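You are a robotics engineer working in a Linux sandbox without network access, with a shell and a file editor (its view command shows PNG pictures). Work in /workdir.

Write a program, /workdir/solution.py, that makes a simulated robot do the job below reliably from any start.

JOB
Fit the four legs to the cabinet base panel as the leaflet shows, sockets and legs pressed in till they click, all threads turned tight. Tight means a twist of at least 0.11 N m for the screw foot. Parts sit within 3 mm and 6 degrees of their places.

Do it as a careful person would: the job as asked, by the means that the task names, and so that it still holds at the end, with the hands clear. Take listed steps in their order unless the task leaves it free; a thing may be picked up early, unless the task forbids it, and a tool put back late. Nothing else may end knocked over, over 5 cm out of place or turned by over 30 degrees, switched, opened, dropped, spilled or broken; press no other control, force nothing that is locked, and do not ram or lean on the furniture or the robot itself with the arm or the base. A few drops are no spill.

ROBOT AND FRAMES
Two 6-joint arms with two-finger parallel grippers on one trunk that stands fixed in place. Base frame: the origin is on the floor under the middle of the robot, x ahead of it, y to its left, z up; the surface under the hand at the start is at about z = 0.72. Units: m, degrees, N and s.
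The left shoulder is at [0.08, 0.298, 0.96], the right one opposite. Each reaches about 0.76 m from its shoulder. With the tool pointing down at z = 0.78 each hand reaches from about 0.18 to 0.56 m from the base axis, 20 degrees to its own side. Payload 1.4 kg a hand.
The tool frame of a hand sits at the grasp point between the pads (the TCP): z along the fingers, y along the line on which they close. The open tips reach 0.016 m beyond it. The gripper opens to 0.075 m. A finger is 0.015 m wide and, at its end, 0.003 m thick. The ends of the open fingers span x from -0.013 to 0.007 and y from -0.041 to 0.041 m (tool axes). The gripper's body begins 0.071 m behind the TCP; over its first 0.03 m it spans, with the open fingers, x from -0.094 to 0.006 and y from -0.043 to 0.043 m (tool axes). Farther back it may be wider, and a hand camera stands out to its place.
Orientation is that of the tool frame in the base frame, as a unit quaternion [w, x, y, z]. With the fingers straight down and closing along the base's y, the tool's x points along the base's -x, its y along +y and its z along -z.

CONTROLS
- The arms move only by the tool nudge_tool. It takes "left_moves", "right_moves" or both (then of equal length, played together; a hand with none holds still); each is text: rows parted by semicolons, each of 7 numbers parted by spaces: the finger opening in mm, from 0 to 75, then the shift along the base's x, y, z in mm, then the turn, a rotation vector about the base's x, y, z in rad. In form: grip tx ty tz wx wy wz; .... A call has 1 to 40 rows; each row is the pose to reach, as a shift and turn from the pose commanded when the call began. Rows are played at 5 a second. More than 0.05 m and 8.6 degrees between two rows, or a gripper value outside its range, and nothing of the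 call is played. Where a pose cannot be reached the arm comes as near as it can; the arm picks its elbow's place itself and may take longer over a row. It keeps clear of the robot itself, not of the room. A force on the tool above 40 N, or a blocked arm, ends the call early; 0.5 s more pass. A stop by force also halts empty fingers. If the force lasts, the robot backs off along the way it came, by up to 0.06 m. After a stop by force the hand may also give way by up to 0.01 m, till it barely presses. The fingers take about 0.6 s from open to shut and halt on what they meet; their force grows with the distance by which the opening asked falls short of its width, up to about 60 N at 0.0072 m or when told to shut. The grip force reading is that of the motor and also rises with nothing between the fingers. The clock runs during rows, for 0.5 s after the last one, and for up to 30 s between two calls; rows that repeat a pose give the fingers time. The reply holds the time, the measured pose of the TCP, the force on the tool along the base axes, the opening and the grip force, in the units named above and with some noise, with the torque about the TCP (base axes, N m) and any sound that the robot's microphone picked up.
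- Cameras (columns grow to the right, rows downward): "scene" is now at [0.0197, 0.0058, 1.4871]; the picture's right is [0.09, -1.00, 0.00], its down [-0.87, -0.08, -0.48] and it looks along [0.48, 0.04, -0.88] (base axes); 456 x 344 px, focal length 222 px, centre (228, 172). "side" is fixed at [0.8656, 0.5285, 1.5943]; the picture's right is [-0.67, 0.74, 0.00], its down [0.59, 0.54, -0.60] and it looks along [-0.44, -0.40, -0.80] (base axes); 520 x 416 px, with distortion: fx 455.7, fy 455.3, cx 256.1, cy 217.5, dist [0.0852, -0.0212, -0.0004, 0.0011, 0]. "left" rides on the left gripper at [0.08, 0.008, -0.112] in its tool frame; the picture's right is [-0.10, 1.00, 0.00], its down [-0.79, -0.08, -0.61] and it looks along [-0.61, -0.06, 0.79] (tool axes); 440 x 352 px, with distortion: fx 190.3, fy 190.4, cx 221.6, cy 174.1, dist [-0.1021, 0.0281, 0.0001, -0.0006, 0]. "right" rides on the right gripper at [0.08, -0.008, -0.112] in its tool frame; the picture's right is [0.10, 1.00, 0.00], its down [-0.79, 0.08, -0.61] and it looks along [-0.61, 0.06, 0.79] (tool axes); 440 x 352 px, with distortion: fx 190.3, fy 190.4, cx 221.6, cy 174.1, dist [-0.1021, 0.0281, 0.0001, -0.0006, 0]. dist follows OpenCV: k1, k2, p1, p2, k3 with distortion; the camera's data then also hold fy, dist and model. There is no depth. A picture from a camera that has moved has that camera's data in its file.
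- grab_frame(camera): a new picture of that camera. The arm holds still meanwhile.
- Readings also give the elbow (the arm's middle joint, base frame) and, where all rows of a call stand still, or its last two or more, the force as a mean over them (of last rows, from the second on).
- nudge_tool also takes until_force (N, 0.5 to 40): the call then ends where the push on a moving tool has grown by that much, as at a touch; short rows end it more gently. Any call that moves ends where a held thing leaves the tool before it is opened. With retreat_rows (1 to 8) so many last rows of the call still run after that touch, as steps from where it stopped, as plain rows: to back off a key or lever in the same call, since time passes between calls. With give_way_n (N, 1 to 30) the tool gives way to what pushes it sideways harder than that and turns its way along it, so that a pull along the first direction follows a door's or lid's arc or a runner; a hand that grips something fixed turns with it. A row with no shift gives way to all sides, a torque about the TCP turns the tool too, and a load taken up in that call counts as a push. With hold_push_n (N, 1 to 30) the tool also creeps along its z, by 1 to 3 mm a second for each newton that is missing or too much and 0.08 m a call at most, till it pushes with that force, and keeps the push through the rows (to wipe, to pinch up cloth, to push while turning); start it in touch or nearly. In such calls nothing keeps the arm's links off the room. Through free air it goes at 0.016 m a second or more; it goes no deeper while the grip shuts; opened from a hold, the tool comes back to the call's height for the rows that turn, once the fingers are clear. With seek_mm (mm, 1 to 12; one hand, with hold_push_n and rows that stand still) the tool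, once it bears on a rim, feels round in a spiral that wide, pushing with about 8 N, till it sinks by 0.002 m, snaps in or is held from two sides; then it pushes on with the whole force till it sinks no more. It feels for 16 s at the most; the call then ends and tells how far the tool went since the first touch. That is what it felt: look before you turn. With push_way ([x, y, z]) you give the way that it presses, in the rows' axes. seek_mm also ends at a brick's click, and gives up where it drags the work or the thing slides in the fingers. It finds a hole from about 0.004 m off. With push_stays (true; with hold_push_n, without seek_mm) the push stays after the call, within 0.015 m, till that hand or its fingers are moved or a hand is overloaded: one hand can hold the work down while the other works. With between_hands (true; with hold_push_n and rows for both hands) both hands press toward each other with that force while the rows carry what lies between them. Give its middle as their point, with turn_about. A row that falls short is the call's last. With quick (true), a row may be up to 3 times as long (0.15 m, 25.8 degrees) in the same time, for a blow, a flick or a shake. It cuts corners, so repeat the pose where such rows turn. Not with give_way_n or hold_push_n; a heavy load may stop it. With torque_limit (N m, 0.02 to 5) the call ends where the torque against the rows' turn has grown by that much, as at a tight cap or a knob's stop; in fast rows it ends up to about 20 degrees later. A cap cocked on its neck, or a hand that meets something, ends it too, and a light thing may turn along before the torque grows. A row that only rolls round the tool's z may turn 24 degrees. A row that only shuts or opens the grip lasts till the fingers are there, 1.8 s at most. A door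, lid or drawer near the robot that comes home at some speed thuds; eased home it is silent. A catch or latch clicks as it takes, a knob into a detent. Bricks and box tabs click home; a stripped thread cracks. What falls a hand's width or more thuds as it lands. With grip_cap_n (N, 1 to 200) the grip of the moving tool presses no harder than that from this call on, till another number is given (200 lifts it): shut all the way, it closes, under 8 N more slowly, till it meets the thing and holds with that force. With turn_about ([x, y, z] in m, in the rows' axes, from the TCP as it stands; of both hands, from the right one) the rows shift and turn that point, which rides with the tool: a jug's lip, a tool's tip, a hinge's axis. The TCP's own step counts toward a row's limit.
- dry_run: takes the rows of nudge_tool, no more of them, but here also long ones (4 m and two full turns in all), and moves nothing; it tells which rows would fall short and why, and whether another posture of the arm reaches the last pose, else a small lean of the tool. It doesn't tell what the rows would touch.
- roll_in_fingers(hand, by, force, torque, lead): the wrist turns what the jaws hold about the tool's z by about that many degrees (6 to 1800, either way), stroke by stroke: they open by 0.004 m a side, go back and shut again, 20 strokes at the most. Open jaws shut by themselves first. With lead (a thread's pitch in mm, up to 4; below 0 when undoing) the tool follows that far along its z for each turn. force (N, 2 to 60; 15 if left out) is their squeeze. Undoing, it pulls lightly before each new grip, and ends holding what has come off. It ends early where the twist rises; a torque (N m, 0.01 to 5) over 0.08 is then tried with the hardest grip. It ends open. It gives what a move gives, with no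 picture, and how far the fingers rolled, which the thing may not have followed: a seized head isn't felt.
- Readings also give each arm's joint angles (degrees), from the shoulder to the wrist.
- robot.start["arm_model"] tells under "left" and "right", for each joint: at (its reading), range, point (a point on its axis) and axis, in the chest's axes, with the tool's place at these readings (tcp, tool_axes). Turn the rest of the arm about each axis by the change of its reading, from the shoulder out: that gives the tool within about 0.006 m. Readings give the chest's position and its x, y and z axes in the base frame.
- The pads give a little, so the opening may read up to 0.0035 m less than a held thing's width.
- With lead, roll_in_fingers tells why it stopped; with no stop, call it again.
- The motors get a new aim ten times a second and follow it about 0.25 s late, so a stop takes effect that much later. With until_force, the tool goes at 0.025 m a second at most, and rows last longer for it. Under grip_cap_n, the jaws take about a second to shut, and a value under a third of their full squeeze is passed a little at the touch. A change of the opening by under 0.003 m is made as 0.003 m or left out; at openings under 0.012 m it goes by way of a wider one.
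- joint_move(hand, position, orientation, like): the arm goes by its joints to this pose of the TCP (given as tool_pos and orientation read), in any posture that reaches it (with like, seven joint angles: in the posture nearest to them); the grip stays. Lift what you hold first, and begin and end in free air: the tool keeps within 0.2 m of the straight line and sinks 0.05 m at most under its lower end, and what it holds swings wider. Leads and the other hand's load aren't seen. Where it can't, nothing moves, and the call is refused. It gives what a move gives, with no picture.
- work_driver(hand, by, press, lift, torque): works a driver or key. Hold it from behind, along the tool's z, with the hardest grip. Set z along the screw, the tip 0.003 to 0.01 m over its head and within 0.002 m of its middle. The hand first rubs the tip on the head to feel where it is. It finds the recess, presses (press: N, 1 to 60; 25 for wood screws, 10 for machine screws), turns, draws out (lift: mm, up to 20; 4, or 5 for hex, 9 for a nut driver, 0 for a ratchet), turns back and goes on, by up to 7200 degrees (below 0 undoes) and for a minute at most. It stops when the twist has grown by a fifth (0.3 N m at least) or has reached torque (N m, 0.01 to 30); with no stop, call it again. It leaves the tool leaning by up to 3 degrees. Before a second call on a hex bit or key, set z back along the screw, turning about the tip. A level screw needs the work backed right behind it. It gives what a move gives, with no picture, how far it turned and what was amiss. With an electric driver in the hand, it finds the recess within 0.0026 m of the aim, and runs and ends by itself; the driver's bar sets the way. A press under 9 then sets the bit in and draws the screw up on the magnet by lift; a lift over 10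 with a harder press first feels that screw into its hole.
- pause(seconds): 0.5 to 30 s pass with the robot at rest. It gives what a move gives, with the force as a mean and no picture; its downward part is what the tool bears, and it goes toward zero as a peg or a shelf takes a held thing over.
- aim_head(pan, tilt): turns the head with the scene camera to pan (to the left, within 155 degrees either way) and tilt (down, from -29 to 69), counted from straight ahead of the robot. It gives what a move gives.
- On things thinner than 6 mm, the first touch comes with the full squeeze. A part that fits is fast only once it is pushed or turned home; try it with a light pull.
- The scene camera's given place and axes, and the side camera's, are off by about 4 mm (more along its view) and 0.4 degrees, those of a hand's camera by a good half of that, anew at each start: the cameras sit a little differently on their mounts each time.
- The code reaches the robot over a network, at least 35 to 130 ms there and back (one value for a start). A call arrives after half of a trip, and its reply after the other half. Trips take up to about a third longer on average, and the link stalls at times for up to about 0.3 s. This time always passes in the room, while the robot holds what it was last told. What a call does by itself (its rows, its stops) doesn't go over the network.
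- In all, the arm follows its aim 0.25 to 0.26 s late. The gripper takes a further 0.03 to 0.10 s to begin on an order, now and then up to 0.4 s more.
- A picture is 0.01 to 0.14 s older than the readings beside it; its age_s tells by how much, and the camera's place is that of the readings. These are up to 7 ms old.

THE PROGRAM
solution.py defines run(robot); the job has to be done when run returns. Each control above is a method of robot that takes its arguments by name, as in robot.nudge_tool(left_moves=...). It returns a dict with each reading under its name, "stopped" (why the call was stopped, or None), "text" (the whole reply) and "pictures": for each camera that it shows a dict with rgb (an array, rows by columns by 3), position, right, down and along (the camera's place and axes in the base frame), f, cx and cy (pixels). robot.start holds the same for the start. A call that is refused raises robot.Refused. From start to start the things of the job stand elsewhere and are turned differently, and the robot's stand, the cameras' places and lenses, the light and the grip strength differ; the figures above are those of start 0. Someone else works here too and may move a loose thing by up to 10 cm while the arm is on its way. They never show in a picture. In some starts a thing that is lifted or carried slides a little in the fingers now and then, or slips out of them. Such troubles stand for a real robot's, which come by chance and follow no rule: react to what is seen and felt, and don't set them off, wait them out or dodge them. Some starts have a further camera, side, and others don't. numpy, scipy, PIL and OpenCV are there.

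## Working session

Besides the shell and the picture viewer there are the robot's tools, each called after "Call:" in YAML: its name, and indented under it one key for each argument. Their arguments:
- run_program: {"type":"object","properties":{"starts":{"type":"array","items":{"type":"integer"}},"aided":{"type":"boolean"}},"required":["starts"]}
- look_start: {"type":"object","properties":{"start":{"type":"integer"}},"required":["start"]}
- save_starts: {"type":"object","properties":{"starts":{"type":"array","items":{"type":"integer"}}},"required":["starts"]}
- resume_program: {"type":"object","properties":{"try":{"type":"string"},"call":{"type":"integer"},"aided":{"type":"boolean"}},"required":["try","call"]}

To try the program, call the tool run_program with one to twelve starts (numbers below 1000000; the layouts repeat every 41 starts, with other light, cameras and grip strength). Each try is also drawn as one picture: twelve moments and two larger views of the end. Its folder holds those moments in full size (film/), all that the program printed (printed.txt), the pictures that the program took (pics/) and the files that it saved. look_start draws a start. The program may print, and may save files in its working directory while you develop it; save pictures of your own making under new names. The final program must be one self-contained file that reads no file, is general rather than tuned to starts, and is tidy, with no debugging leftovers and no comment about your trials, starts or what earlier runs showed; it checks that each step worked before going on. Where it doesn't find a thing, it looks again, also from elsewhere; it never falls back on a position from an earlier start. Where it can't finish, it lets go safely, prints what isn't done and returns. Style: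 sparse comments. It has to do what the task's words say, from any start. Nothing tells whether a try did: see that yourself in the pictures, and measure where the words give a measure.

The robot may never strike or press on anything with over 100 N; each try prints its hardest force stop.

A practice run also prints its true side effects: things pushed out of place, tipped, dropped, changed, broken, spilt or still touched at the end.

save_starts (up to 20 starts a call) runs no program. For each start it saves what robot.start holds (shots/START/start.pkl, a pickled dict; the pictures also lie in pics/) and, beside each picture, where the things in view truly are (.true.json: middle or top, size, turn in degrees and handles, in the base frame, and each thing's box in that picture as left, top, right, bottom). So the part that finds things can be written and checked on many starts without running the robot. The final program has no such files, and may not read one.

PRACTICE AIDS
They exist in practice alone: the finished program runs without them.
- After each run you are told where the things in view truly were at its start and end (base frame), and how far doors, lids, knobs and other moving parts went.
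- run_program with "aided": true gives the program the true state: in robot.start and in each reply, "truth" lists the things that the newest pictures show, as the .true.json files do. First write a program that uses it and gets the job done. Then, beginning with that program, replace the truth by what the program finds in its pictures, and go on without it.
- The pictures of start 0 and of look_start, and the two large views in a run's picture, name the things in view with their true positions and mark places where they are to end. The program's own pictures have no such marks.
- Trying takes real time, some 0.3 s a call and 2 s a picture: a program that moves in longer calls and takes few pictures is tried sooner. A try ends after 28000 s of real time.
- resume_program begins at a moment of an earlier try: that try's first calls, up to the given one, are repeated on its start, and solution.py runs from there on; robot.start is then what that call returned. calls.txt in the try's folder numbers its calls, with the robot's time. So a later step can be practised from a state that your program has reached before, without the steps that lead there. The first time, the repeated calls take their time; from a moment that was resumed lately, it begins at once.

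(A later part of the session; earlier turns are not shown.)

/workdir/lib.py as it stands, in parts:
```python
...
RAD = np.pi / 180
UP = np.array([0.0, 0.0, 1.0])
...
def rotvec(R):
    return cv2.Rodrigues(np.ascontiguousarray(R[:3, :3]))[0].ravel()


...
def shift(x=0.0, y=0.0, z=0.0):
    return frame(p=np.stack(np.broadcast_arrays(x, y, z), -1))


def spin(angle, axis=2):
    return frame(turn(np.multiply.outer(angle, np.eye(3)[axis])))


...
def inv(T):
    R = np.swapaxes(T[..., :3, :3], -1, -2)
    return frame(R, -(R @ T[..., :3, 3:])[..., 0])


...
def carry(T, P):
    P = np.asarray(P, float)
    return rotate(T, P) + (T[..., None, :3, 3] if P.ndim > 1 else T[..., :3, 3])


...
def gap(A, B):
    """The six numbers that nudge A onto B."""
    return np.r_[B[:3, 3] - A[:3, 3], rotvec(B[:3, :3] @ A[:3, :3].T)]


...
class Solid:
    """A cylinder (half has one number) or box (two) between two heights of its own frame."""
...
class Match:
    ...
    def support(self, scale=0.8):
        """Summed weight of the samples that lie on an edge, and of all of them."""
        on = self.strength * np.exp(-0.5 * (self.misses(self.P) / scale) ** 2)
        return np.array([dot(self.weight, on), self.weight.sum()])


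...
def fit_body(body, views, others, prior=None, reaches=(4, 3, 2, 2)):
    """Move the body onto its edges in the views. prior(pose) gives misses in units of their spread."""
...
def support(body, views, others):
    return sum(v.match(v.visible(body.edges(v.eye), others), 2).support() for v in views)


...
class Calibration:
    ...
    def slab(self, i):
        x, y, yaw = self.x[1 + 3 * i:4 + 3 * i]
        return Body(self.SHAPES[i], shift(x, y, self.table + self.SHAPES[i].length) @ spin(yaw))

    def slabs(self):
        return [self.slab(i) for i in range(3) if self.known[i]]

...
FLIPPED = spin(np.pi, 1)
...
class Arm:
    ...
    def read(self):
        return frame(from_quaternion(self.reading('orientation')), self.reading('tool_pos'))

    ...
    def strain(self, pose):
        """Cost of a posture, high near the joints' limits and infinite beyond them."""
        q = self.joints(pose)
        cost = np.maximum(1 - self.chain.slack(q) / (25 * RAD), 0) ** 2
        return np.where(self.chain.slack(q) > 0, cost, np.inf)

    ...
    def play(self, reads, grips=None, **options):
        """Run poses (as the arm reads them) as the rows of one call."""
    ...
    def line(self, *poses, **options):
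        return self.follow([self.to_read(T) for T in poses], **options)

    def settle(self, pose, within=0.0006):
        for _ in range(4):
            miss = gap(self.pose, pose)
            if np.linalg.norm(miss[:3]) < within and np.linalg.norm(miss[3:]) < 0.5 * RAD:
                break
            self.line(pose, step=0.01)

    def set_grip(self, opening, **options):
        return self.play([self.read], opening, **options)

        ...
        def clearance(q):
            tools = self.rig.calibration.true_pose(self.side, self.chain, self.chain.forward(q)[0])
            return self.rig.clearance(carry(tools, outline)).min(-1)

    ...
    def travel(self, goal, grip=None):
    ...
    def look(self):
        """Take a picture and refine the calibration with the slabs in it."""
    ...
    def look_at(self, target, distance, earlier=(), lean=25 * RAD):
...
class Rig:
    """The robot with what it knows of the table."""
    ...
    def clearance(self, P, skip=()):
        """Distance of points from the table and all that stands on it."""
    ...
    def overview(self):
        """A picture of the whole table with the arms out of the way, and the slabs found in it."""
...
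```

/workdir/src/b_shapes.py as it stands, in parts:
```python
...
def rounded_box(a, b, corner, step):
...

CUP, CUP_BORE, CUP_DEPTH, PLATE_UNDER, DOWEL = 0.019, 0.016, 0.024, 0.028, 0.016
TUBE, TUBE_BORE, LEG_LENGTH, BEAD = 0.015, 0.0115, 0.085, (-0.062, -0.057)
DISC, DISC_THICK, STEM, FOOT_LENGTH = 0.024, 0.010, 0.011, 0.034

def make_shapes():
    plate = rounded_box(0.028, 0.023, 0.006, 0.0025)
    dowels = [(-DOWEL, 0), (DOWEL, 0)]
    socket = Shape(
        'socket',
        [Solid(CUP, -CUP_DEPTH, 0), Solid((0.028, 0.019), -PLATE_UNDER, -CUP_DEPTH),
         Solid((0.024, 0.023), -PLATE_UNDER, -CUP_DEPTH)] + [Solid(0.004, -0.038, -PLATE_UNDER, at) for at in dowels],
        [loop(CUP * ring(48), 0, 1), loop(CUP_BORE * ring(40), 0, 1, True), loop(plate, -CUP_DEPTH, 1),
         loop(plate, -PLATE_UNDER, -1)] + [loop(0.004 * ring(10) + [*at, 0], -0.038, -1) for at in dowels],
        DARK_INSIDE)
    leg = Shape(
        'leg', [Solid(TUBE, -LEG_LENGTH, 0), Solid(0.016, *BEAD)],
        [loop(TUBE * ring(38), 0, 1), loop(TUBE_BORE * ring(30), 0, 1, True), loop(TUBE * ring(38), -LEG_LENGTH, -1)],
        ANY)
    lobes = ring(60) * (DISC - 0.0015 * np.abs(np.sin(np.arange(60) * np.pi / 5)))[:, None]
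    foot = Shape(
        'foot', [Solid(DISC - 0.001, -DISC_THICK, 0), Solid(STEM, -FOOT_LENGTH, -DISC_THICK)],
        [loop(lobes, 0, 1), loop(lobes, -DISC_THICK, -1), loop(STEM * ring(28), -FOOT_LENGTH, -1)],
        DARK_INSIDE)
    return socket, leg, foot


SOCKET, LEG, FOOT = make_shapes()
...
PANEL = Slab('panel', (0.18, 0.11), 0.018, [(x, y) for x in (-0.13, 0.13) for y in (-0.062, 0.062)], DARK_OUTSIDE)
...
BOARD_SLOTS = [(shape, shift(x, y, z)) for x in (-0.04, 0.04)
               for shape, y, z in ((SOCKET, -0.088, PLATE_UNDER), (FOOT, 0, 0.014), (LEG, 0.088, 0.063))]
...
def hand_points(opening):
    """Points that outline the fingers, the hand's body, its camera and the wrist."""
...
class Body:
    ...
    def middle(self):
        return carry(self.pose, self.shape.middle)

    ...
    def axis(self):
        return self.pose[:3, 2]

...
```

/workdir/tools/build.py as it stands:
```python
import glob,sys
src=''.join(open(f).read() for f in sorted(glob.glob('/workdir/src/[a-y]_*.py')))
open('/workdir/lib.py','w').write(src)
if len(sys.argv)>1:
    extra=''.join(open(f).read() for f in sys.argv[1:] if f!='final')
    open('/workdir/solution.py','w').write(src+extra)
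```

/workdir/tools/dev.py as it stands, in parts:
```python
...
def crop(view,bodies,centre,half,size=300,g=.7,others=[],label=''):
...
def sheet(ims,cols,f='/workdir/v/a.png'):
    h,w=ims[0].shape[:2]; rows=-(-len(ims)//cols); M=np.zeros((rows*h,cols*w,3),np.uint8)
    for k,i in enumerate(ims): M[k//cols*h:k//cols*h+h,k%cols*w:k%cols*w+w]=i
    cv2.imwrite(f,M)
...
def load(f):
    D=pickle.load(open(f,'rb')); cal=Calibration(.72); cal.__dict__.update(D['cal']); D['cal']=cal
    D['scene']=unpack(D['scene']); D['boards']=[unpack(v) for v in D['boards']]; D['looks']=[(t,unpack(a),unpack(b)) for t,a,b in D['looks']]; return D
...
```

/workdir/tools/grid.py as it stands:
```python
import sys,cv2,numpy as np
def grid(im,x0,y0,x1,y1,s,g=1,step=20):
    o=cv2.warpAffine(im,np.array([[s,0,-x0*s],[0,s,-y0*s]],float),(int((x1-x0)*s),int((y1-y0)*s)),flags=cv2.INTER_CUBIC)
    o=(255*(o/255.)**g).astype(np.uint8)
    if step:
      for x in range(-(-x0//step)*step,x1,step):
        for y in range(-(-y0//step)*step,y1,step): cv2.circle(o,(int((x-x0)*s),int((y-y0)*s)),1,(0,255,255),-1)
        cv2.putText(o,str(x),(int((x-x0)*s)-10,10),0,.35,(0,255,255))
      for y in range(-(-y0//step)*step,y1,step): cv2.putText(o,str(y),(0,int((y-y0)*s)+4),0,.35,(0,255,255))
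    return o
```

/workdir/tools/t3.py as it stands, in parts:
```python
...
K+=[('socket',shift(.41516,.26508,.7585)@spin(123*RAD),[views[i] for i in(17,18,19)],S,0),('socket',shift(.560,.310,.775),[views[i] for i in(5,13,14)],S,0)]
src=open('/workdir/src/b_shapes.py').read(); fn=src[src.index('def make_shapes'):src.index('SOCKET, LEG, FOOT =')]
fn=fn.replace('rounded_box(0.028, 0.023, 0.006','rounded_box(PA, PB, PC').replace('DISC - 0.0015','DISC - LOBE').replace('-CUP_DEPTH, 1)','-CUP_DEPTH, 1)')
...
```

```bash
cd /workdir; cat src/e_arm.py tools/x_log.py tools/x_data.py tools/dev.py
```

```text
# ---------------------------------------------------------------- arms

class Setback(Exception):
    """A step did not work; the job goes on after a new look."""


OPEN = 0.075
FLIPPED = spin(np.pi, 1)
ROBOT_BED = Body(Shape('bed', [Solid((0.3, 0.46), -0.3, 0)], [loop(ring(4), 0, 1)], ANY), shift(-0.135, 0, 0.875))


def blend(A, B, f):
    return nudged(A, np.multiply.outer(f, gap(A, B)))


def finer(poses, length, angle):
    """The poses after the first, with enough between them to keep to these steps."""
    out = []
    for A, B in zip(poses, poses[1:]):
        d = gap(A, B)
        n = int(max(np.linalg.norm(d[:3]) / length, np.linalg.norm(d[3:]) / angle)) + 1
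        out += list(blend(A, B, np.arange(1, n + 1) / n))
    return out


class Arm:
    def __init__(self, rig, side):
        self.rig, self.side, start = rig, side, rig.robot.start
        self.chain = Chain(start['arm_model'][side], np.array(start['chest position']))
        self.outward = 1 if side == 'left' else -1
        self.mount = inv(self.read) @ camera_pose(start['pictures'][side])
        self.grip, self.held, self.parked = OPEN, None, False

    @property
    def read(self):
        return frame(from_quaternion(self.reading('orientation')), self.reading('tool_pos'))

    @property
    def pose(self):
        return self.rig.calibration.true_pose(self.side, self.chain, self.read)

    @property
    def opening(self):
        return self.reading('gripper_width')

    def reading(self, name):
        return np.array(self.rig.last[f'{self.side}_{name}'], float)

    def to_read(self, pose):
        return self.rig.calibration.read_pose(self.side, self.chain, pose)

    def joints(self, pose):
        return self.chain.inverse(self.to_read(pose))

    def strain(self, pose):
        """Cost of a posture, high near the joints' limits and infinite beyond them."""
        q = self.joints(pose)
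        cost = np.maximum(1 - self.chain.slack(q) / (25 * RAD), 0) ** 2
        return np.where(self.chain.slack(q) > 0, cost, np.inf)

    def outline(self, opening=None, held=None):
        held = held or self.held
        points = hand_points(self.grip if opening is None else opening)
        return points if held is None else np.vstack([points, carry(held.pose, held.shape.corners)])

    def play(self, reads, grips=None, **options):
        """Run poses (as the arm reads them) as the rows of one call."""
        start = self.read
        grips = np.broadcast_to(self.grip if grips is None else grips, len(reads))
        rows = '; '.join(' '.join(f'{v:.5f}' for v in (1000 * g, *gap(start, T) * np.repeat([1000, 1], 3)))
                         for T, g in zip(reads, grips))
        reply = self.rig.call('nudge_tool', **{f'{self.side}_moves': rows}, **options)
        self.grip, self.parked = float(grips[-1]), False
        moved = gap(start, self.read)
        self.rig.calibration.fade(self.side, np.linalg.norm(moved[:3]) + 0.15 * np.linalg.norm(moved[3:]))
        return reply

    def follow(self, reads, step=0.045, grip=None, **options):
        rows = finer([self.read] + list(reads), step, 8 * RAD)
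        while rows:
            reply = self.play(rows[:20], grip, **options)
            if reply['stopped'] or len(rows) <= 20:
                return reply
            rows = finer([self.read] + rows[20:], step + 0.003, 8.4 * RAD)

    def line(self, *poses, **options):
        return self.follow([self.to_read(T) for T in poses], **options)

    def settle(self, pose, within=0.0006):
        for _ in range(4):
            miss = gap(self.pose, pose)
            if np.linalg.norm(miss[:3]) < within and np.linalg.norm(miss[3:]) < 0.5 * RAD:
                break
            self.line(pose, step=0.01)

    def set_grip(self, opening, **options):
        return self.play([self.read], opening, **options)

    def route(self, goal):
        """Joint-space path to the goal that keeps clear of everything, by way of raised postures if need be."""
        def raised(q, k):
            return np.clip(q + np.array([0, -9, 0, 9, 0, 0]) * k * RAD, *self.chain.LIMITS)

        def clearance(q):
            tools = self.rig.calibration.true_pose(self.side, self.chain, self.chain.forward(q)[0])
            return self.rig.clearance(carry(tools, outline)).min(-1)

        outline = self.outline(max(self.grip, self.opening))
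        first, last = self.chain.inverse(self.read), self.joints(goal)
        ends = clearance(np.array([first, last])) - 0.003
        best = (-np.inf, None)
        for a, b in ((0, 0), (1, 0), (0, 1), (1, 1), (2, 1), (1, 2), (2, 2), (3, 3), (4, 4)):
            stops = [first] + [raised(q, k) for q, k in ((first, a), (last, b)) if k] + [last]
            path = np.vstack([np.linspace(p, q, int(np.abs(q - p).max() / (2 * RAD)) + 2)[1:] for p, q in zip(stops, stops[1:])])
            away = np.abs(path[:, None] - [first, last]).max(-1)
            spare = (clearance(path) - np.minimum((ends + 0.04 * away).min(1), 0.025)).min()
            best = max(best, (spare, path), key=lambda option: option[0])
            if spare > 0:
                break
        if best[0] < -0.015:
            raise Setback('no clear way for the hand')
        return self.chain.forward(best[1])[0]

    def travel(self, goal, grip=None):
        for other in self.rig.arms:
            if other is not self:
                other.park()
        path, rows = self.route(goal), [self.read]
        for T, ahead in zip(path, path[1:]):
            d = gap(rows[-1], ahead)
            if np.linalg.norm(d[:3]) > 0.04 or np.linalg.norm(d[3:]) > 7.9 * RAD:
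                rows.append(T)
        reply = self.follow(rows[1:] + [path[-1]], grip=grip)
        if np.linalg.norm(self.pose[:3, 3] - goal[:3, 3]) > 0.02:
            raise Setback(f"the {self.side} hand stopped on its way ({reply['stopped']})")

    def park(self):
        if not self.parked:
            self.parked = True
            try:
                self.travel(shift(*self.chain.base + [0.05, 0.19 * self.outward, 0.04]) @ spin(self.outward * 70 * RAD) @ FLIPPED)
            finally:
                self.parked = True

    def look(self):
        """Take a picture and refine the calibration with the slabs in it."""
        calibration, read = self.rig.calibration, self.read
        view = View(self.rig.call('grab_frame', camera=self.side)['pictures'][self.side])
        given = inv(self.mount) @ inv(read) @ view.pose
        read = read @ self.mount @ given @ inv(self.mount)

        def locate():
            view.tool = calibration.true_pose(self.side, self.chain, read)
            view.pose = view.tool @ self.mount
            view.held = [Body(self.held.shape, view.tool @ self.held.pose)] if self.held else []

        locate()
        view.block_gripper(view.tool, self.opening)
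        slopes = calibration.arm_slopes(self.side, self.chain, read, view.eye)
        view.support = calibration.absorb(view, locate, slopes, self.rig.parts)
        return view

    def viewpoint(self, target, distance, earlier=(), lean=25 * RAD):
        """Cost and tool pose for seeing a point ahead of the fingertips, from another side than the earlier views."""
        axes = leaning(ball_of_axes(12 * RAD, 48 * RAD))[:, None]
        tools = (frame(axes) @ spin(np.arange(0, 360, 15) * RAD) @ FLIPPED).reshape(-1, 4, 4)
        sight = rotate(tools @ self.mount, unit(np.array([0, -0.42, 1])))
        tools[:, :3, 3] = target - distance * sight - rotate(tools, self.mount[:3, 3])
        cost = self.strain(tools) + ((angle_between(sight, -UP) - lean) / (20 * RAD)) ** 2
        cost += 0.3 * np.abs(self.joints(tools) - self.chain.inverse(self.read))[:, 3:].max(1)
        for view in earlier:
            cost += 4 * np.maximum(1 - angle_between(sight, target - view.eye) / (40 * RAD), 0)
        best = np.argsort(cost)[:250]
        room = self.rig.clearance(carry(tools[best], self.outline())).min(1)
        cost = np.where(room > 0.02, cost[best], np.inf)
        for body in self.rig.calibration.slabs() + self.rig.parts:
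            if body.distance(target) > 0.012:
                cost += 3 * body.hides(target + 0 * sight[best], target - distance * sight[best])
        return cost.min(), tools[best[cost.argmin()]]

    def look_at(self, target, distance, earlier=(), lean=25 * RAD):
        for farther in (1, 1.25, 1.6):
            cost, tool = self.viewpoint(target, distance * farther, earlier, lean)
            if np.isfinite(cost):
                self.travel(tool)
                return self.look()
        raise Setback('no place to look from')


class Rig:
    """The robot with what it knows of the table."""

    def __init__(self, robot):
        self.robot, self.last = robot, robot.start
        self.calibration = Calibration(0.72)
        self.parts, self.clutter = [], None
        self.arms = [Arm(self, 'left'), Arm(self, 'right')]

    def call(self, name, **arguments):
        reply = getattr(self.robot, name)(**arguments)
        if 'left_tool_pos' in reply:
            self.last = reply
        return reply

    def clearance(self, P, skip=()):
        """Distance of points from the table and all that stands on it."""
        height = P[..., 2] - self.calibration.table
        room = np.minimum(height, ROBOT_BED.distance(P))
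        low, high = P.reshape(-1, 3).min(0), P.reshape(-1, 3).max(0)
        for body in self.calibration.slabs() + self.parts:
            apart = np.linalg.norm(body.middle - np.clip(body.middle, low, high))
            if body not in skip and apart < body.shape.radius + 0.04:
                near = np.abs(P - body.middle).max(-1) < body.shape.radius + 0.04
                room[near] = np.minimum(room[near], body.distance(P[near]))
        if not self.calibration.known[0]:
            return np.minimum(room, height - 0.12)
        panel = self.calibration.slab(0)
        foot = carry(panel.pose, PANEL.corners)[:, 0].max() + 0.015
        leaflet = np.maximum.reduce([0.92 * (foot - P[..., 0]) + 0.39 * height, height - 0.28,
                                     np.abs(P[..., 1] - panel.middle[1]) - 0.31])
        room = np.minimum(room, leaflet)
        if self.clutter is not None:
            room = np.minimum(room, self.clutter(P, height))
        return room

    def overview(self):
        """A picture of the whole table with the arms out of the way, and the slabs found in it."""
        for arm in self.arms:
            arm.park()
        if np.abs(np.array(self.last['head pan, tilt']) - [0, 60]).max() > 1:
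            self.call('aim_head', pan=0, tilt=60)
        calibration = self.calibration
        view = View(self.call('grab_frame', camera='scene')['pictures']['scene'])
        given, slopes = view.pose, np.eye(76)[calibration.HEAD]

        def locate():
            view.pose = nudged(given, calibration.x[calibration.HEAD])

        locate()
        for i in range(3):
            calibration.loosen(i, 0.002, 1 * RAD)
        shares = calibration.absorb(view, locate, slopes, self.parts)
        lost = [i for i in range(3) if i not in shares or shares[i][0] < 0.55 * shares[i][1]]
        if lost:
            places = find_slabs(view, calibration.table)
            for i in lost:
                calibration.place_slab(i, places[i])
            shares = calibration.absorb(view, locate, slopes, [])
        view.support = shares
        return view


class Logged:
    def __init__(self, robot):
        self.robot, self.start, self.Refused, self.log = robot, robot.start, robot.Refused, [('start', {}, robot.start)]

    def __getattr__(self, name):
        def call(**k):
            try:
                o = getattr(self.robot, name)(**k)
            except self.Refused as e:
                self.log.append((name, k, str(e)))
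                raise
            self.log.append((name, k, o))
            return o
        return call


def logged(job):
    def run(robot):
        import pickle
        np.set_printoptions(suppress=True, precision=2, linewidth=200)
        r = Logged(robot)
        try:
            job(r)
        finally:
            pickle.dump(r.log, open('log.pkl', 'wb'))
    return run


def job(robot):
    import pickle
    rig = Rig(robot)
    v = rig.overview()
    print(v.support)
    things = robot.log[-1][2]['truth']
    things = things['things'] if isinstance(things, dict) else things
    out = dict(scene=v, looks=[], boards=[], things=things)
    kinds = {'leg socket': SOCKET, 'cabinet leg': LEG, 'screw foot': FOOT}
    for arm, i in zip(rig.arms, (1, 2)):
        cal = rig.calibration
        t = carry(cal.slab(i).pose, [0, -0.08, 0])
        a = arm.look_at(t, 0.3); print(arm.side, {k: np.round(s) for k, s in a.support.items()})
        b = arm.look_at(cal.slab(i).pose[:3, 3], 0.25, [a]); print(arm.side, {k: np.round(s) for k, s in b.support.items()})
        out['boards'] += [a, b]
        for t in things:
            c = np.array(t['centre'])
            if t['name'] in kinds and (c[1] > cal.slab(0).middle[1]) == (i == 1):
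                if min(np.linalg.norm(carry(cal.slab(i).pose @ T, s.middle) - c) for s, T in BOARD_SLOTS) > 0.018:
                    a = arm.look_at(c, 0.2)
                    b = arm.look_at(c, 0.2, [a])
                    out['looks'].append((t, a, b))
    out['cal'] = rig.calibration
    for v in [out['scene']] + out['boards'] + [v for l in out['looks'] for v in l[1:]]:
        v.rgb = v.rgb.astype(np.uint8); v.grey = v.tones = None
    pack = lambda v: vars(v)
    pickle.dump(dict(scene=pack(out['scene']), boards=[pack(v) for v in out['boards']], looks=[(t, pack(a), pack(b)) for t, a, b in out['looks']],
                     things=things, cal=vars(rig.calibration)), open('data.pkl', 'wb'))


run = logged(job)
import sys,pickle,json,glob,time
sys.path.insert(0,'/workdir'); sys.path.insert(0,'/workdir/tools')
from lib import *
from grid import grid
np.set_printoptions(suppress=True,precision=2,linewidth=200)
def truth(s):
    things={}
    for f in glob.glob(f'/workdir/shots/{s%41}/pics/*.true.json'):
        for t in json.load(open(f))['things']: things[(t['name'],tuple(t['centre']))]=t
    return list(things.values())
def start(s): return pickle.load(open(f'/workdir/shots/{s}/start.pkl','rb'))
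def crop(view,bodies,centre,half,size=300,g=.7,others=[],label=''):
    u,v=view.pixels(centre); half=half*view.focal[0]/np.linalg.norm(centre-view.eye); s=size/(2*half)
    im=cv2.warpAffine(view.rgb[...,::-1]*(0.6+0.4*view.free[...,None]),np.array([[s,0,-(u-half)*s],[0,s,-(v-half)*s]]),(size,size),flags=cv2.INTER_CUBIC)
    im=(255*(np.clip(im,0,255)/255)**g).astype(np.uint8)
    for b in bodies:
        e=view.visible(b.edges(view.eye),others)
        for q,st in zip(view.pixels(e[0]),e[3]):
            cv2.circle(im,tuple(np.round((q-[u-half,v-half])*s*4).astype(int).tolist()),4,(0,255,0) if st[0]>0 else (0,0,255) if st[0]<0 else (255,255,0),-1,shift=2)
    cv2.putText(im,label,(2,12),0,.42,(0,255,255))
    return im
def sheet(ims,cols,f='/workdir/v/a.png'):
    h,w=ims[0].shape[:2]; rows=-(-len(ims)//cols); M=np.zeros((rows*h,cols*w,3),np.uint8)
    for k,i in enumerate(ims): M[k//cols*h:k//cols*h+h,k%cols*w:k%cols*w+w]=i
    cv2.imwrite(f,M)
def unpack(d):
    v=View.__new__(View); v.__dict__.update(d); v.rgb=v.rgb.astype(np.float32); v.grey=v.rgb.mean(2); v.tones=np.dstack([v.grey,v.rgb[...,0]-v.rgb[...,2]]); return v
def load(f):
    D=pickle.load(open(f,'rb')); cal=Calibration(.72); cal.__dict__.update(D['cal']); D['cal']=cal
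    D['scene']=unpack(D['scene']); D['boards']=[unpack(v) for v in D['boards']]; D['looks']=[(t,unpack(a),unpack(b)) for t,a,b in D['looks']]; return D
KIND={'leg socket':SOCKET,'cabinet leg':LEG,'screw foot':FOOT}
def rots(shape):
    R=leaning(ball_of_axes(12*RAD,(60 if shape is SOCKET else 180)*RAD))
    return (R[:,None]@turn(np.outer(np.arange(0,180,15)*RAD,UP))).reshape(-1,3,3) if shape is SOCKET else R
```

View /workdir/start0/pics/000_scene.png

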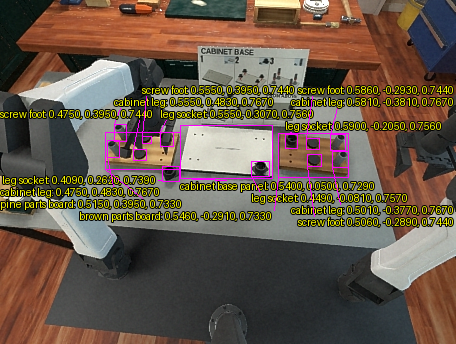

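```bash
cd /workdir; ls v pics start0 start0/pics runs/006_start2 runs/004_start0/pics | head -120; cat tools/lay.py; python3 - <<'E'
import json
d=json.load(open('/workdir/shots/0/pics/000_scene.true.json'))
for t in d['things']: print(t)
print({k:v for k,v in d.items() if k!='things'})
E
```

```text
pics:

runs/004_start0/pics:
000_left.json
000_left.png
000_right.json
000_right.png
000_scene.json
000_scene.png
000_side.json
000_side.png
003_left.json
003_left.png
005_left.json
005_left.png
008_left.json
008_left.png
010_left.json
010_left.png
012_left.json
012_left.png
015_left.json
015_left.png
017_left.json
017_left.png
020_left.json
020_left.png
022_left.json
022_left.png
025_left.json
025_left.png
027_left.json
027_left.png
029_left.json
029_left.png
032_left.json
032_left.png
034_left.json
034_left.png
036_left.json
036_left.png
038_left.json
038_left.png
042_left.json
042_left.png
045_left.json
045_left.png
048_left.json
048_left.png
050_left.json
050_left.png
051_scene.json
051_scene.png

runs/006_start2:
calls.txt
data.pkl
film
film.png
log.pkl
pics
printed.txt
solution.py

start0:
pics

start0/pics:
000_left.json
000_left.png
000_right.json
000_right.png
000_scene.json
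000_scene.png
000_side.json
000_side.png

v:
a.png
b.png
c.png
d.png
mean_left.png
mean_right.png
t1.pkl
t2.pkl
import json,glob,pickle
for s in range(41):
    things={}
    try: st=pickle.load(open(f'shots/{s}/start.pkl','rb'))
    except: continue
    for f in glob.glob(f'shots/{s}/pics/*.true.json'):
        for t in json.load(open(f))['things']:
            things[(t['name'],tuple(t['centre']))]=t
    print('start',s,list(st['pictures']),st['left_tool_pos'],st['right_tool_pos'],st['chest position'],st['head pan, tilt'])
    for k in sorted(things):
        t=things[k]
        if t['name'] in('screw foot','cabinet leg') and s>3: continue
        print('   ',t['name'],t['centre'],t['size'],t['yaw'],t['tilt'])
{'name': 'cabinet base panel', 'centre': [0.54, 0.05, 0.729], 'size': [0.36, 0.22, 0.018], 'yaw': -90.0, 'tilt': 0, 'foot_top_z': [0.72, 0.738], 'box': [180, 125, 272, 178]}
{'name': 'leg socket', 'centre': [0.409, 0.262, 0.739], 'size': [0.056, 0.046, 0.038], 'yaw': 123.0, 'tilt': 0, 'foot_top_z': [0.72, 0.758], 'box': [162, 166, 179, 181]}
{'name': 'leg socket', 'centre': [0.555, 0.307, 0.756], 'size': [0.056, 0.046, 0.038], 'yaw': 0.0, 'tilt': 0, 'foot_top_z': [0.737, 0.775], 'box': [160, 132, 173, 146]}
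{'name': 'leg socket', 'centre': [0.59, -0.205, 0.756], 'size': [0.056, 0.046, 0.038], 'yaw': 177.0, 'tilt': 0, 'foot_top_z': [0.737, 0.775], 'box': [285, 134, 297, 148]}
{'name': 'leg socket', 'centre': [0.449, -0.081, 0.757], 'size': [0.056, 0.046, 0.038], 'yaw': 128.0, 'tilt': 0, 'foot_top_z': [0.738, 0.776], 'box': [251, 161, 269, 176]}
{'name': 'cabinet leg', 'centre': [0.475, 0.483, 0.767], 'size': [0.032, 0.032, 0.085], 'yaw': 0.0, 'tilt': 0, 'foot_top_z': [0.725, 0.81], 'box': [107, 140, 119, 157]}
{'name': 'cabinet leg', 'centre': [0.555, 0.483, 0.767], 'size': [0.032, 0.032, 0.085], 'yaw': 0.0, 'tilt': 0, 'foot_top_z': [0.725, 0.81], 'box': [114, 124, 126, 141]}
{'name': 'cabinet leg', 'centre': [0.581, -0.381, 0.767], 'size': [0.032, 0.032, 0.085], 'yaw': 177.0, 'tilt': 0, 'foot_top_z': [0.725, 0.81], 'box': [330, 134, 345, 150]}
{'name': 'cabinet leg', 'centre': [0.501, -0.377, 0.767], 'size': [0.032, 0.032, 0.085], 'yaw': 177.0, 'tilt': 0, 'foot_top_z': [0.725, 0.81], 'box': [332, 151, 348, 167]}
{'name': 'screw foot', 'centre': [0.475, 0.395, 0.744], 'size': [0.048, 0.048, 0.034], 'yaw': 0.0, 'tilt': 0, 'foot_top_z': [0.727, 0.761], 'box': [133, 149, 146, 160]}
{'name': 'screw foot', 'centre': [0.555, 0.395, 0.744], 'size': [0.048, 0.048, 0.034], 'yaw': 0.0, 'tilt': 0, 'foot_top_z': [0.727, 0.761], 'box': [142, 136, 151, 143]}
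{'name': 'screw foot', 'centre': [0.586, -0.293, 0.744], 'size': [0.048, 0.048, 0.034], 'yaw': 177.0, 'tilt': 0, 'foot_top_z': [0.727, 0.761], 'box': [306, 138, 319, 149]}
{'name': 'screw foot', 'centre': [0.506, -0.289, 0.744], 'size': [0.048, 0.048, 0.034], 'yaw': 177.0, 'tilt': 0, 'foot_top_z': [0.727, 0.761], 'box': [307, 154, 321, 166]}
{'name': 'pine parts board', 'centre': [0.515, 0.395, 0.733], 'size': [0.16, 0.26, 0.027], 'yaw': 0.0, 'tilt': 0, 'foot_top_z': [0.72, 0.747], 'box': [105, 132, 180, 169]}
{'name': 'brown parts board', 'centre': [0.546, -0.291, 0.733], 'size': [0.16, 0.26, 0.027], 'yaw': 177.0, 'tilt': 0, 'foot_top_z': [0.72, 0.747], 'box': [278, 133, 348, 177]}
{'time_s': 0.0}
```

```bash
cd /workdir; python3 - <<'E'
import cv2,glob,numpy as np
fs=sorted(glob.glob('runs/004_start0/pics/*_left.png'))
ims=[cv2.resize(cv2.imread(f),(330,264)) for f in fs[:20]]
for f,i in zip(fs,ims): cv2.putText(i,f[-12:-9],(2,14),0,.5,(0,255,255))
M=np.vstack([np.hstack(ims[k:k+5]) for k in range(0,20,5)])
cv2.imwrite('v/a.png',M)
E
```

```text
(no output)
```

View /workdir/v/a.png

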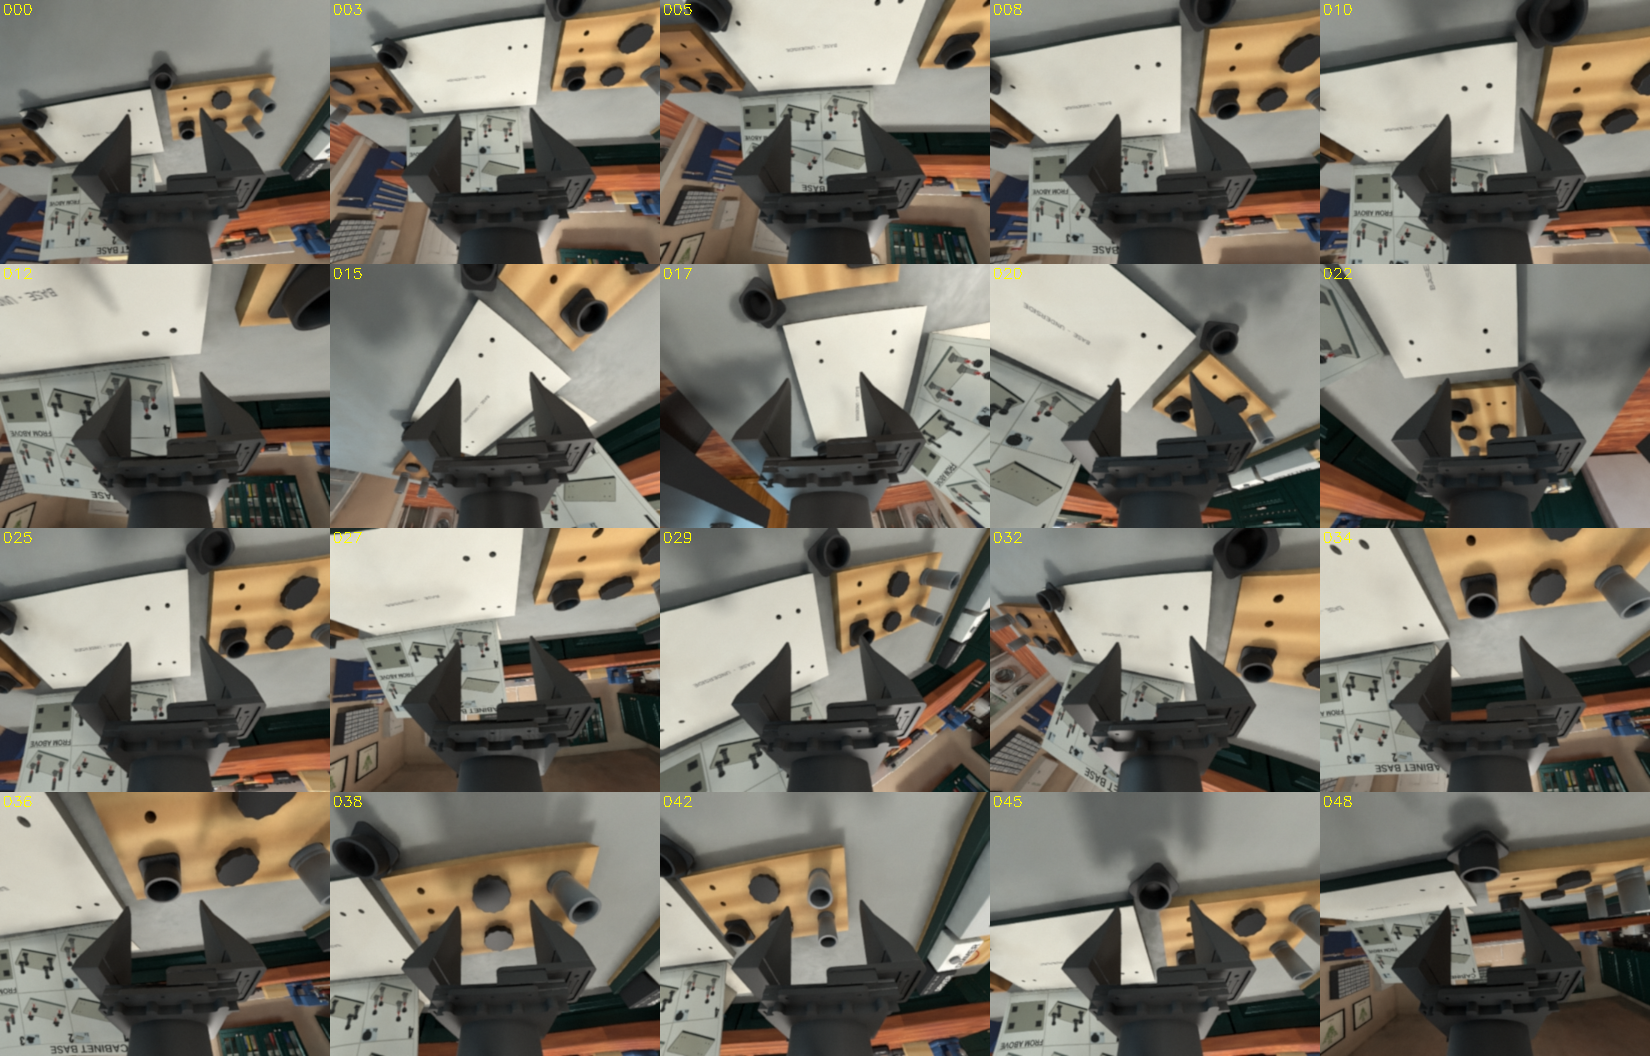

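```bash
cd /workdir; python3 - <<'E'
import re
s=open('src/b_shapes.py').read()
s=s.replace("""CUP, CUP_BORE, CUP_DEPTH, PLATE_UNDER, DOWEL = 0.019, 0.016, 0.024, 0.028, 0.016
TUBE, TUBE_BORE, LEG_LENGTH, BEAD = 0.015, 0.0115, 0.085, (-0.062, -0.057)
DISC, DISC_THICK, STEM, FOOT_LENGTH = 0.024, 0.010, 0.011, 0.034""","""CUP, CUP_BORE, CUP_DEPTH, PLATE_UNDER, DOWEL = 0.0205, 0.017, 0.0235, 0.028, 0.016
TUBE, TUBE_BORE, LEG_LENGTH = 0.016, 0.0125, 0.085
DISC, DISC_THICK, STEM, FOOT_LENGTH = 0.024, 0.012, 0.010, 0.034""")
s=s.replace("rounded_box(0.028, 0.023, 0.006, 0.0025)","rounded_box(0.028, 0.023, 0.008, 0.0025)")
s=s.replace("Solid((0.028, 0.019), -PLATE_UNDER","Solid((0.028, 0.018), -PLATE_UNDER").replace("Solid((0.024, 0.023), -PLATE_UNDER","Solid((0.023, 0.023), -PLATE_UNDER")
s=s.replace("[Solid(TUBE, -LEG_LENGTH, 0), Solid(0.016, *BEAD)]","[Solid(TUBE, -LEG_LENGTH, 0)]")
open('src/b_shapes.py','w').write(s)
E
cat > src/f_hands.py <<'E'


# ---------------------------------------------------------------- grasps

PAD = np.array([-0.003, 0.0, 0.006])
AZIMUTHS, PITCHES = np.arange(0, 360, 10) * RAD, np.arange(-20, 91, 5) * RAD
WIDTH = {SOCKET: 2 * CUP, LEG: 2 * TUBE, FOOT: 2 * DISC}
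DEPTH = {SOCKET: 0.010, LEG: 0.016, FOOT: 0.002}


def grasp(shape, azimuth, pitch):
    """The tool's pose in the part's frame; the fingers close across the part's axis."""
    return shift(z=-DEPTH[shape]) @ spin(azimuth) @ FLIPPED @ spin(-np.asarray(pitch), 1) @ shift(*-PAD)


def all_grasps(shape):
    return grasp(shape, AZIMUTHS[None], PITCHES[:, None])


def hand_cost(arm, tools, opening, heights):
    """Cost of coming straight down onto these tool poses with the fingers this far open."""
    points = hand_points(opening)
    need = 0.001 + np.clip(0.004 - points[:, 2], 0, 0.1) * 0.08
    cost = np.max([arm.strain(shift(z=h) @ tools) for h in (0, max(heights))], 0)
    for h in heights:
        live = np.isfinite(cost)
        if live.any():
            spare = (arm.rig.clearance(carry(shift(z=h) @ tools[live], points)) - need).min(-1)
            cost[live] += np.where(spare > 0, 0.3 * np.maximum(1 - spare / 0.004, 0), np.inf)
    return cost


def held_prior(guess, spread):
    def prior(pose):
        miss = gap(guess, pose) / spread
        return miss
    return prior
E
cat > tools/x_log.py <<'E'


class Logged:
    def __init__(self, robot):
        self.robot, self.start, self.Refused, self.log, self.offset = robot, robot.start, robot.Refused, [('start', {}, robot.start)], 0

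    @property
    def count(self):
        return self.offset + len(self.log) - 1

    def __getattr__(self, name):
        def call(**k):
            try:
                o = getattr(self.robot, name)(**k)
            except self.Refused as e:
                self.log.append((name, k, str(e)))
                raise
            self.log.append((name, k, o))
            return o
        return call


def _named():
    return {k: v for k, v in globals().items() if isinstance(v, (Shape, type)) and getattr(v, '__module__', None) == __name__}


def _dump(thing, path):
    import pickle
    names = {id(v): k for k, v in _named().items()}

    class P(pickle.Pickler):
        def persistent_id(self, o):
            return 'robot' if isinstance(o, Logged) else names.get(id(o))

        def reducer_override(self, o):
            if isinstance(o, View):
                d = {k: v for k, v in vars(o).items() if k not in ('grey', 'tones', 'maps', 'rgb')}
                return (View, (dict(rgb=o.rgb.astype(np.uint8), f=1, cx=0, cy=0, right=[1, 0, 0], down=[0, 1, 0], along=[0, 0, 1], position=[0, 0, 0]),), d)
            if id(type(o)) in names:
                return (object.__new__, (type(o),), vars(o)) if not isinstance(o, Exception) else NotImplemented
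            return NotImplemented
    with open(path, 'wb') as f:
        P(f).dump(thing)


def _load(path, robot=None):
    import pickle

    class U(pickle.Unpickler):
        def persistent_load(self, k):
            return robot if k == 'robot' else globals()[k]
    return U(open(path, 'rb')).load()


def checkpoint(rig, name='', **more):
    _dump((rig, more), f'state_{rig.robot.count}.pkl')
    print(f'[checkpoint {name}: call {rig.robot.count}, t={rig.last["time_s"]:.0f}]')


def restore(robot, folder, call):
    robot.offset = call
    return _load(f'/workdir/runs/{folder}/state_{call}.pkl', robot)


def logged(job):
    def run(robot):
        import pickle
        np.set_printoptions(suppress=True, precision=2, linewidth=200)
        r = Logged(robot)
        try:
            job(r)
        finally:
            pickle.dump(r.log, open('log.pkl', 'wb'))
    return run
E
cat > tools/x_exp.py <<'E'


def mm(T):
    return np.r_[T[:3, 3] * 1000, rotvec(T) / RAD].round(1)


def mg(A, B):
    return (gap(A, B) * np.repeat([1000, 1 / RAD], 3)).round(1)


def brief(arm, r):
    s = arm.side
    keys = [k for k in r if k not in ('text', 'pictures', 'truth', 'stopped', 'time_s') and not k.startswith(('left', 'right', 'chest', 'head'))]
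    print('  t', r.get('time_s'), 'stop', r['stopped'], 'F', r.get(s + '_contact_force'), 'M', r.get(s + '_moment'), 'w', r.get(s + '_gripper_width'), r.get(s + '_grasp_force'), {k: r[k] for k in keys})


VIEWS = []


def snap(arm, label, bodies=()):
    v = arm.look()
    VIEWS.append((label, v, [Body(b.shape, b.pose) for b in bodies]))
    return v


def refit(arm, label):
    v = arm.look()
    body, v.held = v.held[0], []
    guess = arm.held.pose

    def prior(pose):
        P = inv(v.tool) @ pose
        return np.r_[gap(guess, P) / np.repeat([0.002, 4 * RAD], 3), carry(P, -DEPTH[body.shape] * UP)[1] / 0.001, P[1, 2] / (1 * RAD)]
    s = fit_body(body, [v], arm.rig.calibration.slabs() + arm.rig.parts, prior)
    arm.held = Body(body.shape, inv(v.tool) @ body.pose)
    print(label, 'in hand change', mg(guess, arm.held.pose), 'support', s.round(), {k: np.round(x) for k, x in v.support.items()})
    VIEWS.append((label, v, [body]))
    return v


def take(rig, arm, part, seat):
    cal = rig.calibration
    a = arm.look_at(part.middle, 0.2)
    b = arm.look_at(part.middle, 0.2, [a])
    p0 = part.pose
    others = cal.slabs() + [p for p in rig.parts if p is not part]
    print('support', fit_body(part, [a, b], others, reaches=(8, 5, 3, 2, 2)), mg(p0, part.pose))
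    VIEWS.extend([('a', a, [Body(part.shape, part.pose)]), ('b', b, [Body(part.shape, part.pose)])])
    G = all_grasps(part.shape)
    opening = WIDTH[part.shape] + 0.016
    pick = hand_cost(arm, part.pose @ G, opening, (0, 0.015, 0.04))
    place = hand_cost(arm, seat @ G, opening, (0, 0.04))
    n = len(AZIMUTHS)
    turns = (0, n // 2) if part.shape is SOCKET else range(n)
    cost = np.array([pick + np.roll(place, -k, 1) for k in turns]) + (PITCHES[:, None] / (40 * RAD)) ** 2
    k, i, j = np.unravel_index(cost.argmin(), cost.shape)
    print('grasp', cost.min(), PITCHES[i] / RAD, AZIMUTHS[j] / RAD, pick[i, j])
    tool = part.pose @ G[i, j]
    arm.travel(shift(z=0.04) @ tool, grip=opening)
    v = snap(arm, 'pre', [part])
    arm.line(tool, step=0.012)
    arm.settle(tool)
    print('at grasp', mg(tool, arm.pose))
    snap(arm, 'at', [part])
    brief(arm, arm.set_grip(0))
    rig.parts.remove(part)
    arm.held = Body(part.shape, inv(arm.pose) @ part.pose)
    brief(arm, arm.line(shift(z=0.04) @ arm.pose, step=0.012))
    refit(arm, 'lifted')
    return seat @ spin(AZIMUTHS[turns[k]])


def over(arm, seat, enter):
    arm.travel(shift(z=enter + 0.025) @ seat @ inv(arm.held.pose))
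    refit(arm, 'hover')
    arm.line(shift(z=enter + 0.004) @ seat @ inv(arm.held.pose), step=0.01)
    refit(arm, 'near')
    arm.settle(shift(z=enter + 0.003) @ seat @ inv(arm.held.pose))
    print('miss', mg(seat, arm.pose @ arm.held.pose))


def job(robot):
    try:
        rig = Rig(robot)
        rig.overview()
        cal = rig.calibration
        arm = rig.arms[0]
        arm.look_at(carry(cal.slab(1).pose, [0, -0.08, 0]), 0.3)
        board = cal.slab(1).pose
        rig.parts = [Body(s, board @ T) for s, T in BOARD_SLOTS]
        rig.parts.append(Body(SOCKET, shift(0.409, 0.262, 0.758) @ spin(123 * RAD)))
        sockets = [p for p in rig.parts[:6] if p.shape is SOCKET]
        rig.parts.remove(min(sockets, key=lambda p: p.middle[0]))
        part = max(sockets, key=lambda p: p.middle[0])
        k = min(range(4), key=lambda k: np.linalg.norm(carry(cal.slab(0).pose, PANEL.seats[k])[:2] - [0.45, 0.2]))
        seat = cal.slab(0).pose @ shift(*PANEL.seats[k] + PLATE_UNDER * UP)
        local = inv(cal.slab(0).pose) @ take(rig, arm, part, seat)
        checkpoint(rig, 'lifted', local=local)
        over(arm, cal.slab(0).pose @ local, 0.010)
        checkpoint(rig, 'over', local=local)
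        r = arm.play([arm.read] * 3, hold_push_n=30, seek_mm=4, push_way=[0, 0, -1])
        print(r['text'])
        print('miss', mg(cal.slab(0).pose @ local, arm.pose @ arm.held.pose))
        refit(arm, 'pressed')
        print('miss', mg(cal.slab(0).pose @ local, arm.pose @ arm.held.pose))
        checkpoint(rig, 'pressed', local=local)
    finally:
        _dump(VIEWS, 'views.pkl')


run = logged(job)
E
python3 tools/build.py tools/x_log.py tools/x_exp.py; python3 -c "import solution"
```

```text
(no output)
```

Call:
run_program:
  starts: [0]
  aided: true

```text
start 0: the program ran to its end; ended at 60 s after 31 calls; force stops 0; side effects: leg socket1 is still touched; picture: runs/007_start0/film.png
truly, at the start (base frame, m): cabinet base panel middle [0.54, 0.05, 0.729], turned -90.0 degrees; leg socket middle [0.409, 0.262, 0.739], turned 123.0 degrees; leg socket middle [0.555, 0.307, 0.756], turned 0.0 degrees; leg socket middle [0.59, -0.205, 0.756], turned 177.0 degrees; leg socket middle [0.449, -0.081, 0.757], turned 128.0 degrees; cabinet leg middle [0.475, 0.483, 0.767], turned 0.0 degrees; cabinet leg middle [0.555, 0.483, 0.767], turned 0.0 degrees; cabinet leg middle [0.581, -0.381, 0.767], turned 177.0 degrees; cabinet leg middle [0.501, -0.377, 0.767], turned 177.0 degrees; screw foot middle [0.475, 0.395, 0.744], turned 0.0 degrees; screw foot middle [0.555, 0.395, 0.744], turned 0.0 degrees; screw foot middle [0.586, -0.293, 0.744], turned 177.0 degrees; screw foot middle [0.506, -0.289, 0.744], turned 177.0 degrees; pine parts board middle [0.515, 0.395, 0.733], turned 0.0 degrees; brown parts board middle [0.546, -0.291, 0.733], turned 177.0 degrees
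truly, at the end (base frame, m): cabinet base panel middle [0.54, 0.05, 0.729], turned -90.0 degrees; leg socket middle [0.409, 0.262, 0.739], turned 122.0 degrees; leg socket middle [0.479, 0.184, 0.757], turned -90.0 degrees; leg socket middle [0.59, -0.205, 0.756], turned 177.0 degrees; leg socket middle [0.449, -0.081, 0.757], turned 128.0 degrees; cabinet leg middle [0.475, 0.482, 0.767], turned 0.0 degrees; cabinet leg middle [0.555, 0.482, 0.767], turned 0.0 degrees; cabinet leg middle [0.581, -0.381, 0.767], turned 177.0 degrees; cabinet leg middle [0.501, -0.377, 0.767], turned 177.0 degrees; screw foot middle [0.475, 0.394, 0.744], turned 0.0 degrees; screw foot middle [0.555, 0.394, 0.744], turned 0.0 degrees; screw foot middle [0.586, -0.293, 0.744], turned 177.0 degrees; screw foot middle [0.506, -0.289, 0.744], turned 177.0 degrees; pine parts board middle [0.515, 0.393, 0.733], turned 0.0 degrees; cabinet leaflet middle [0.781, -0.022, 0.853], turned -88.0 degrees
support [167.12 284.97] [ 2.2 -0.4 -0.7 -0.7 -4.2  0.5]
grasp 0.0625 10.0 0.0 0.0
at grasp [ 0.1 -0.1 -0.6 -0.3 -0.2 -0.1]
  t 32.7 stop None F [3.0, 0.0, -1.0] M [0.0, 0.0, 0.01] w 0.0444 59.9 {}
  t 34.1 stop None F [-7.1, -0.1, -1.4] M [0.06, -0.02, 0.01] w 0.0444 60.0 {}
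lifted in hand change [-2.4 -1.1  2.5 -0.6  2.  -3.8] support [47. 98.] {0: array([104., 108.]), 1: array([36., 66.])}
[checkpoint lifted: call 21, t=34]
hover in hand change [-1.7 -1.9  0.5  0.3  1.7  5.4] support [ 75. 103.] {0: array([132., 135.]), 1: array([ 2., 25.])}
near in hand change [-0.1 -0.   0.1  0.2  0.1  0.4] support [ 71. 103.] {0: array([ 60., 105.]), 1: array([24., 27.])}
miss [-0.9 -0.3 12.1 -0.   0.  -0.2]
[checkpoint over: call 29, t=42]
time_s: 60.1
left_tool_pos: [0.4771, 0.1911, 0.7655]
left_orientation: [0.065, 0.677, 0.724, -0.117]
left_contact_force: [-4.6, 1.3, 11.3]
left_mean force: [-0.72, 0.21, 10.0]
left_moment: [0.12, -0.09, -0.03]
left_gripper_width: 0.0444
left_grasp_force: 59.9
left_joint angles: [14.1, 49.9, 0.0, 82.1, 47.9, 74.6, -72.0]
left_elbow: [0.275, 0.2459, 1.1301]
right_tool_pos: [0.1097, -0.4898, 0.9996]
right_orientation: [0.0, 0.573, 0.82, -0.002]
right_contact_force: [-0.4, -0.5, -0.2]
right_mean force: [0.07, -0.23, 0.01]
right_moment: [-0.01, 0.02, 0.01]
right_gripper_width: 0.0749
right_grasp_force: 0.0
right_joint angles: [-74.2, -7.0, 0.0, 106.7, 80.2, 90.2, -4.3]
right_elbow: [0.0572, -0.2881, 1.2219]
left joints allow a turn about the tool's z of: [40.0, -200.0]
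the left tool went since the first touch: [-0.0002, -0.0005, -0.0001]
chest position: [-0.0002, -0.0001, 0.96]
chest axes: [[1.0, 0.0, 0.0002], [0.0, 1.0, 0.0001], [-0.0002, -0.0001, 1.0]]
head pan, tilt: [0.0, 59.9]
miss [ 0.2  0.3  6.4  0.6 -0.1 -0.5]
pressed in hand change [ 0.1  0.  -0.2 -0.1 -0.5 -0.2] support [ 72. 103.] {0: array([71., 96.]), 1: array([13., 28.])}
miss [ 0.4  0.8  7.4  0.1 -0.2 -0.3]
[checkpoint pressed: call 31, t=60]
```

```bash
cd /workdir; cat > tools/show.py <<'E'
import sys
sys.path.insert(0,'/workdir/tools')
import dev, lib
from dev import *
exec(open('/workdir/tools/x_log.py').read(), vars(lib))
if __name__=='__main__':
    V=lib._load(f'/workdir/runs/{sys.argv[1]}/views.pkl')
    sel=[V[int(i)] for i in sys.argv[2].split(',')] if len(sys.argv)>2 and sys.argv[2]!='-' else V
    half=float(sys.argv[3]) if len(sys.argv)>3 else .06
    size=int(sys.argv[4]) if len(sys.argv)>4 else 380
    ims=[]
    for label,v,bodies in sel:
        c=bodies[0].middle if bodies else carry(v.tool,[0,0,.02])
        ims.append(crop(v,bodies,c,half,size,label=label))
    sheet(ims,min(len(ims),1560//size))
E
python3 tools/show.py 007_start0; cat runs/007_start0/calls.txt | cut -c1-150 | tail -14
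```

```text
18 31.2 s grab_frame
19 32.7 s nudge_tool
20 34.1 s nudge_tool
21 34.2 s grab_frame
22 38.1 s nudge_tool
23 38.1 s grab_frame
24 39.4 s nudge_tool
25 39.4 s grab_frame
26 40.3 s nudge_tool
27 41.0 s nudge_tool
28 41.8 s nudge_tool
29 42.5 s nudge_tool
30 60.1 s nudge_tool
31 60.1 s grab_frame
```

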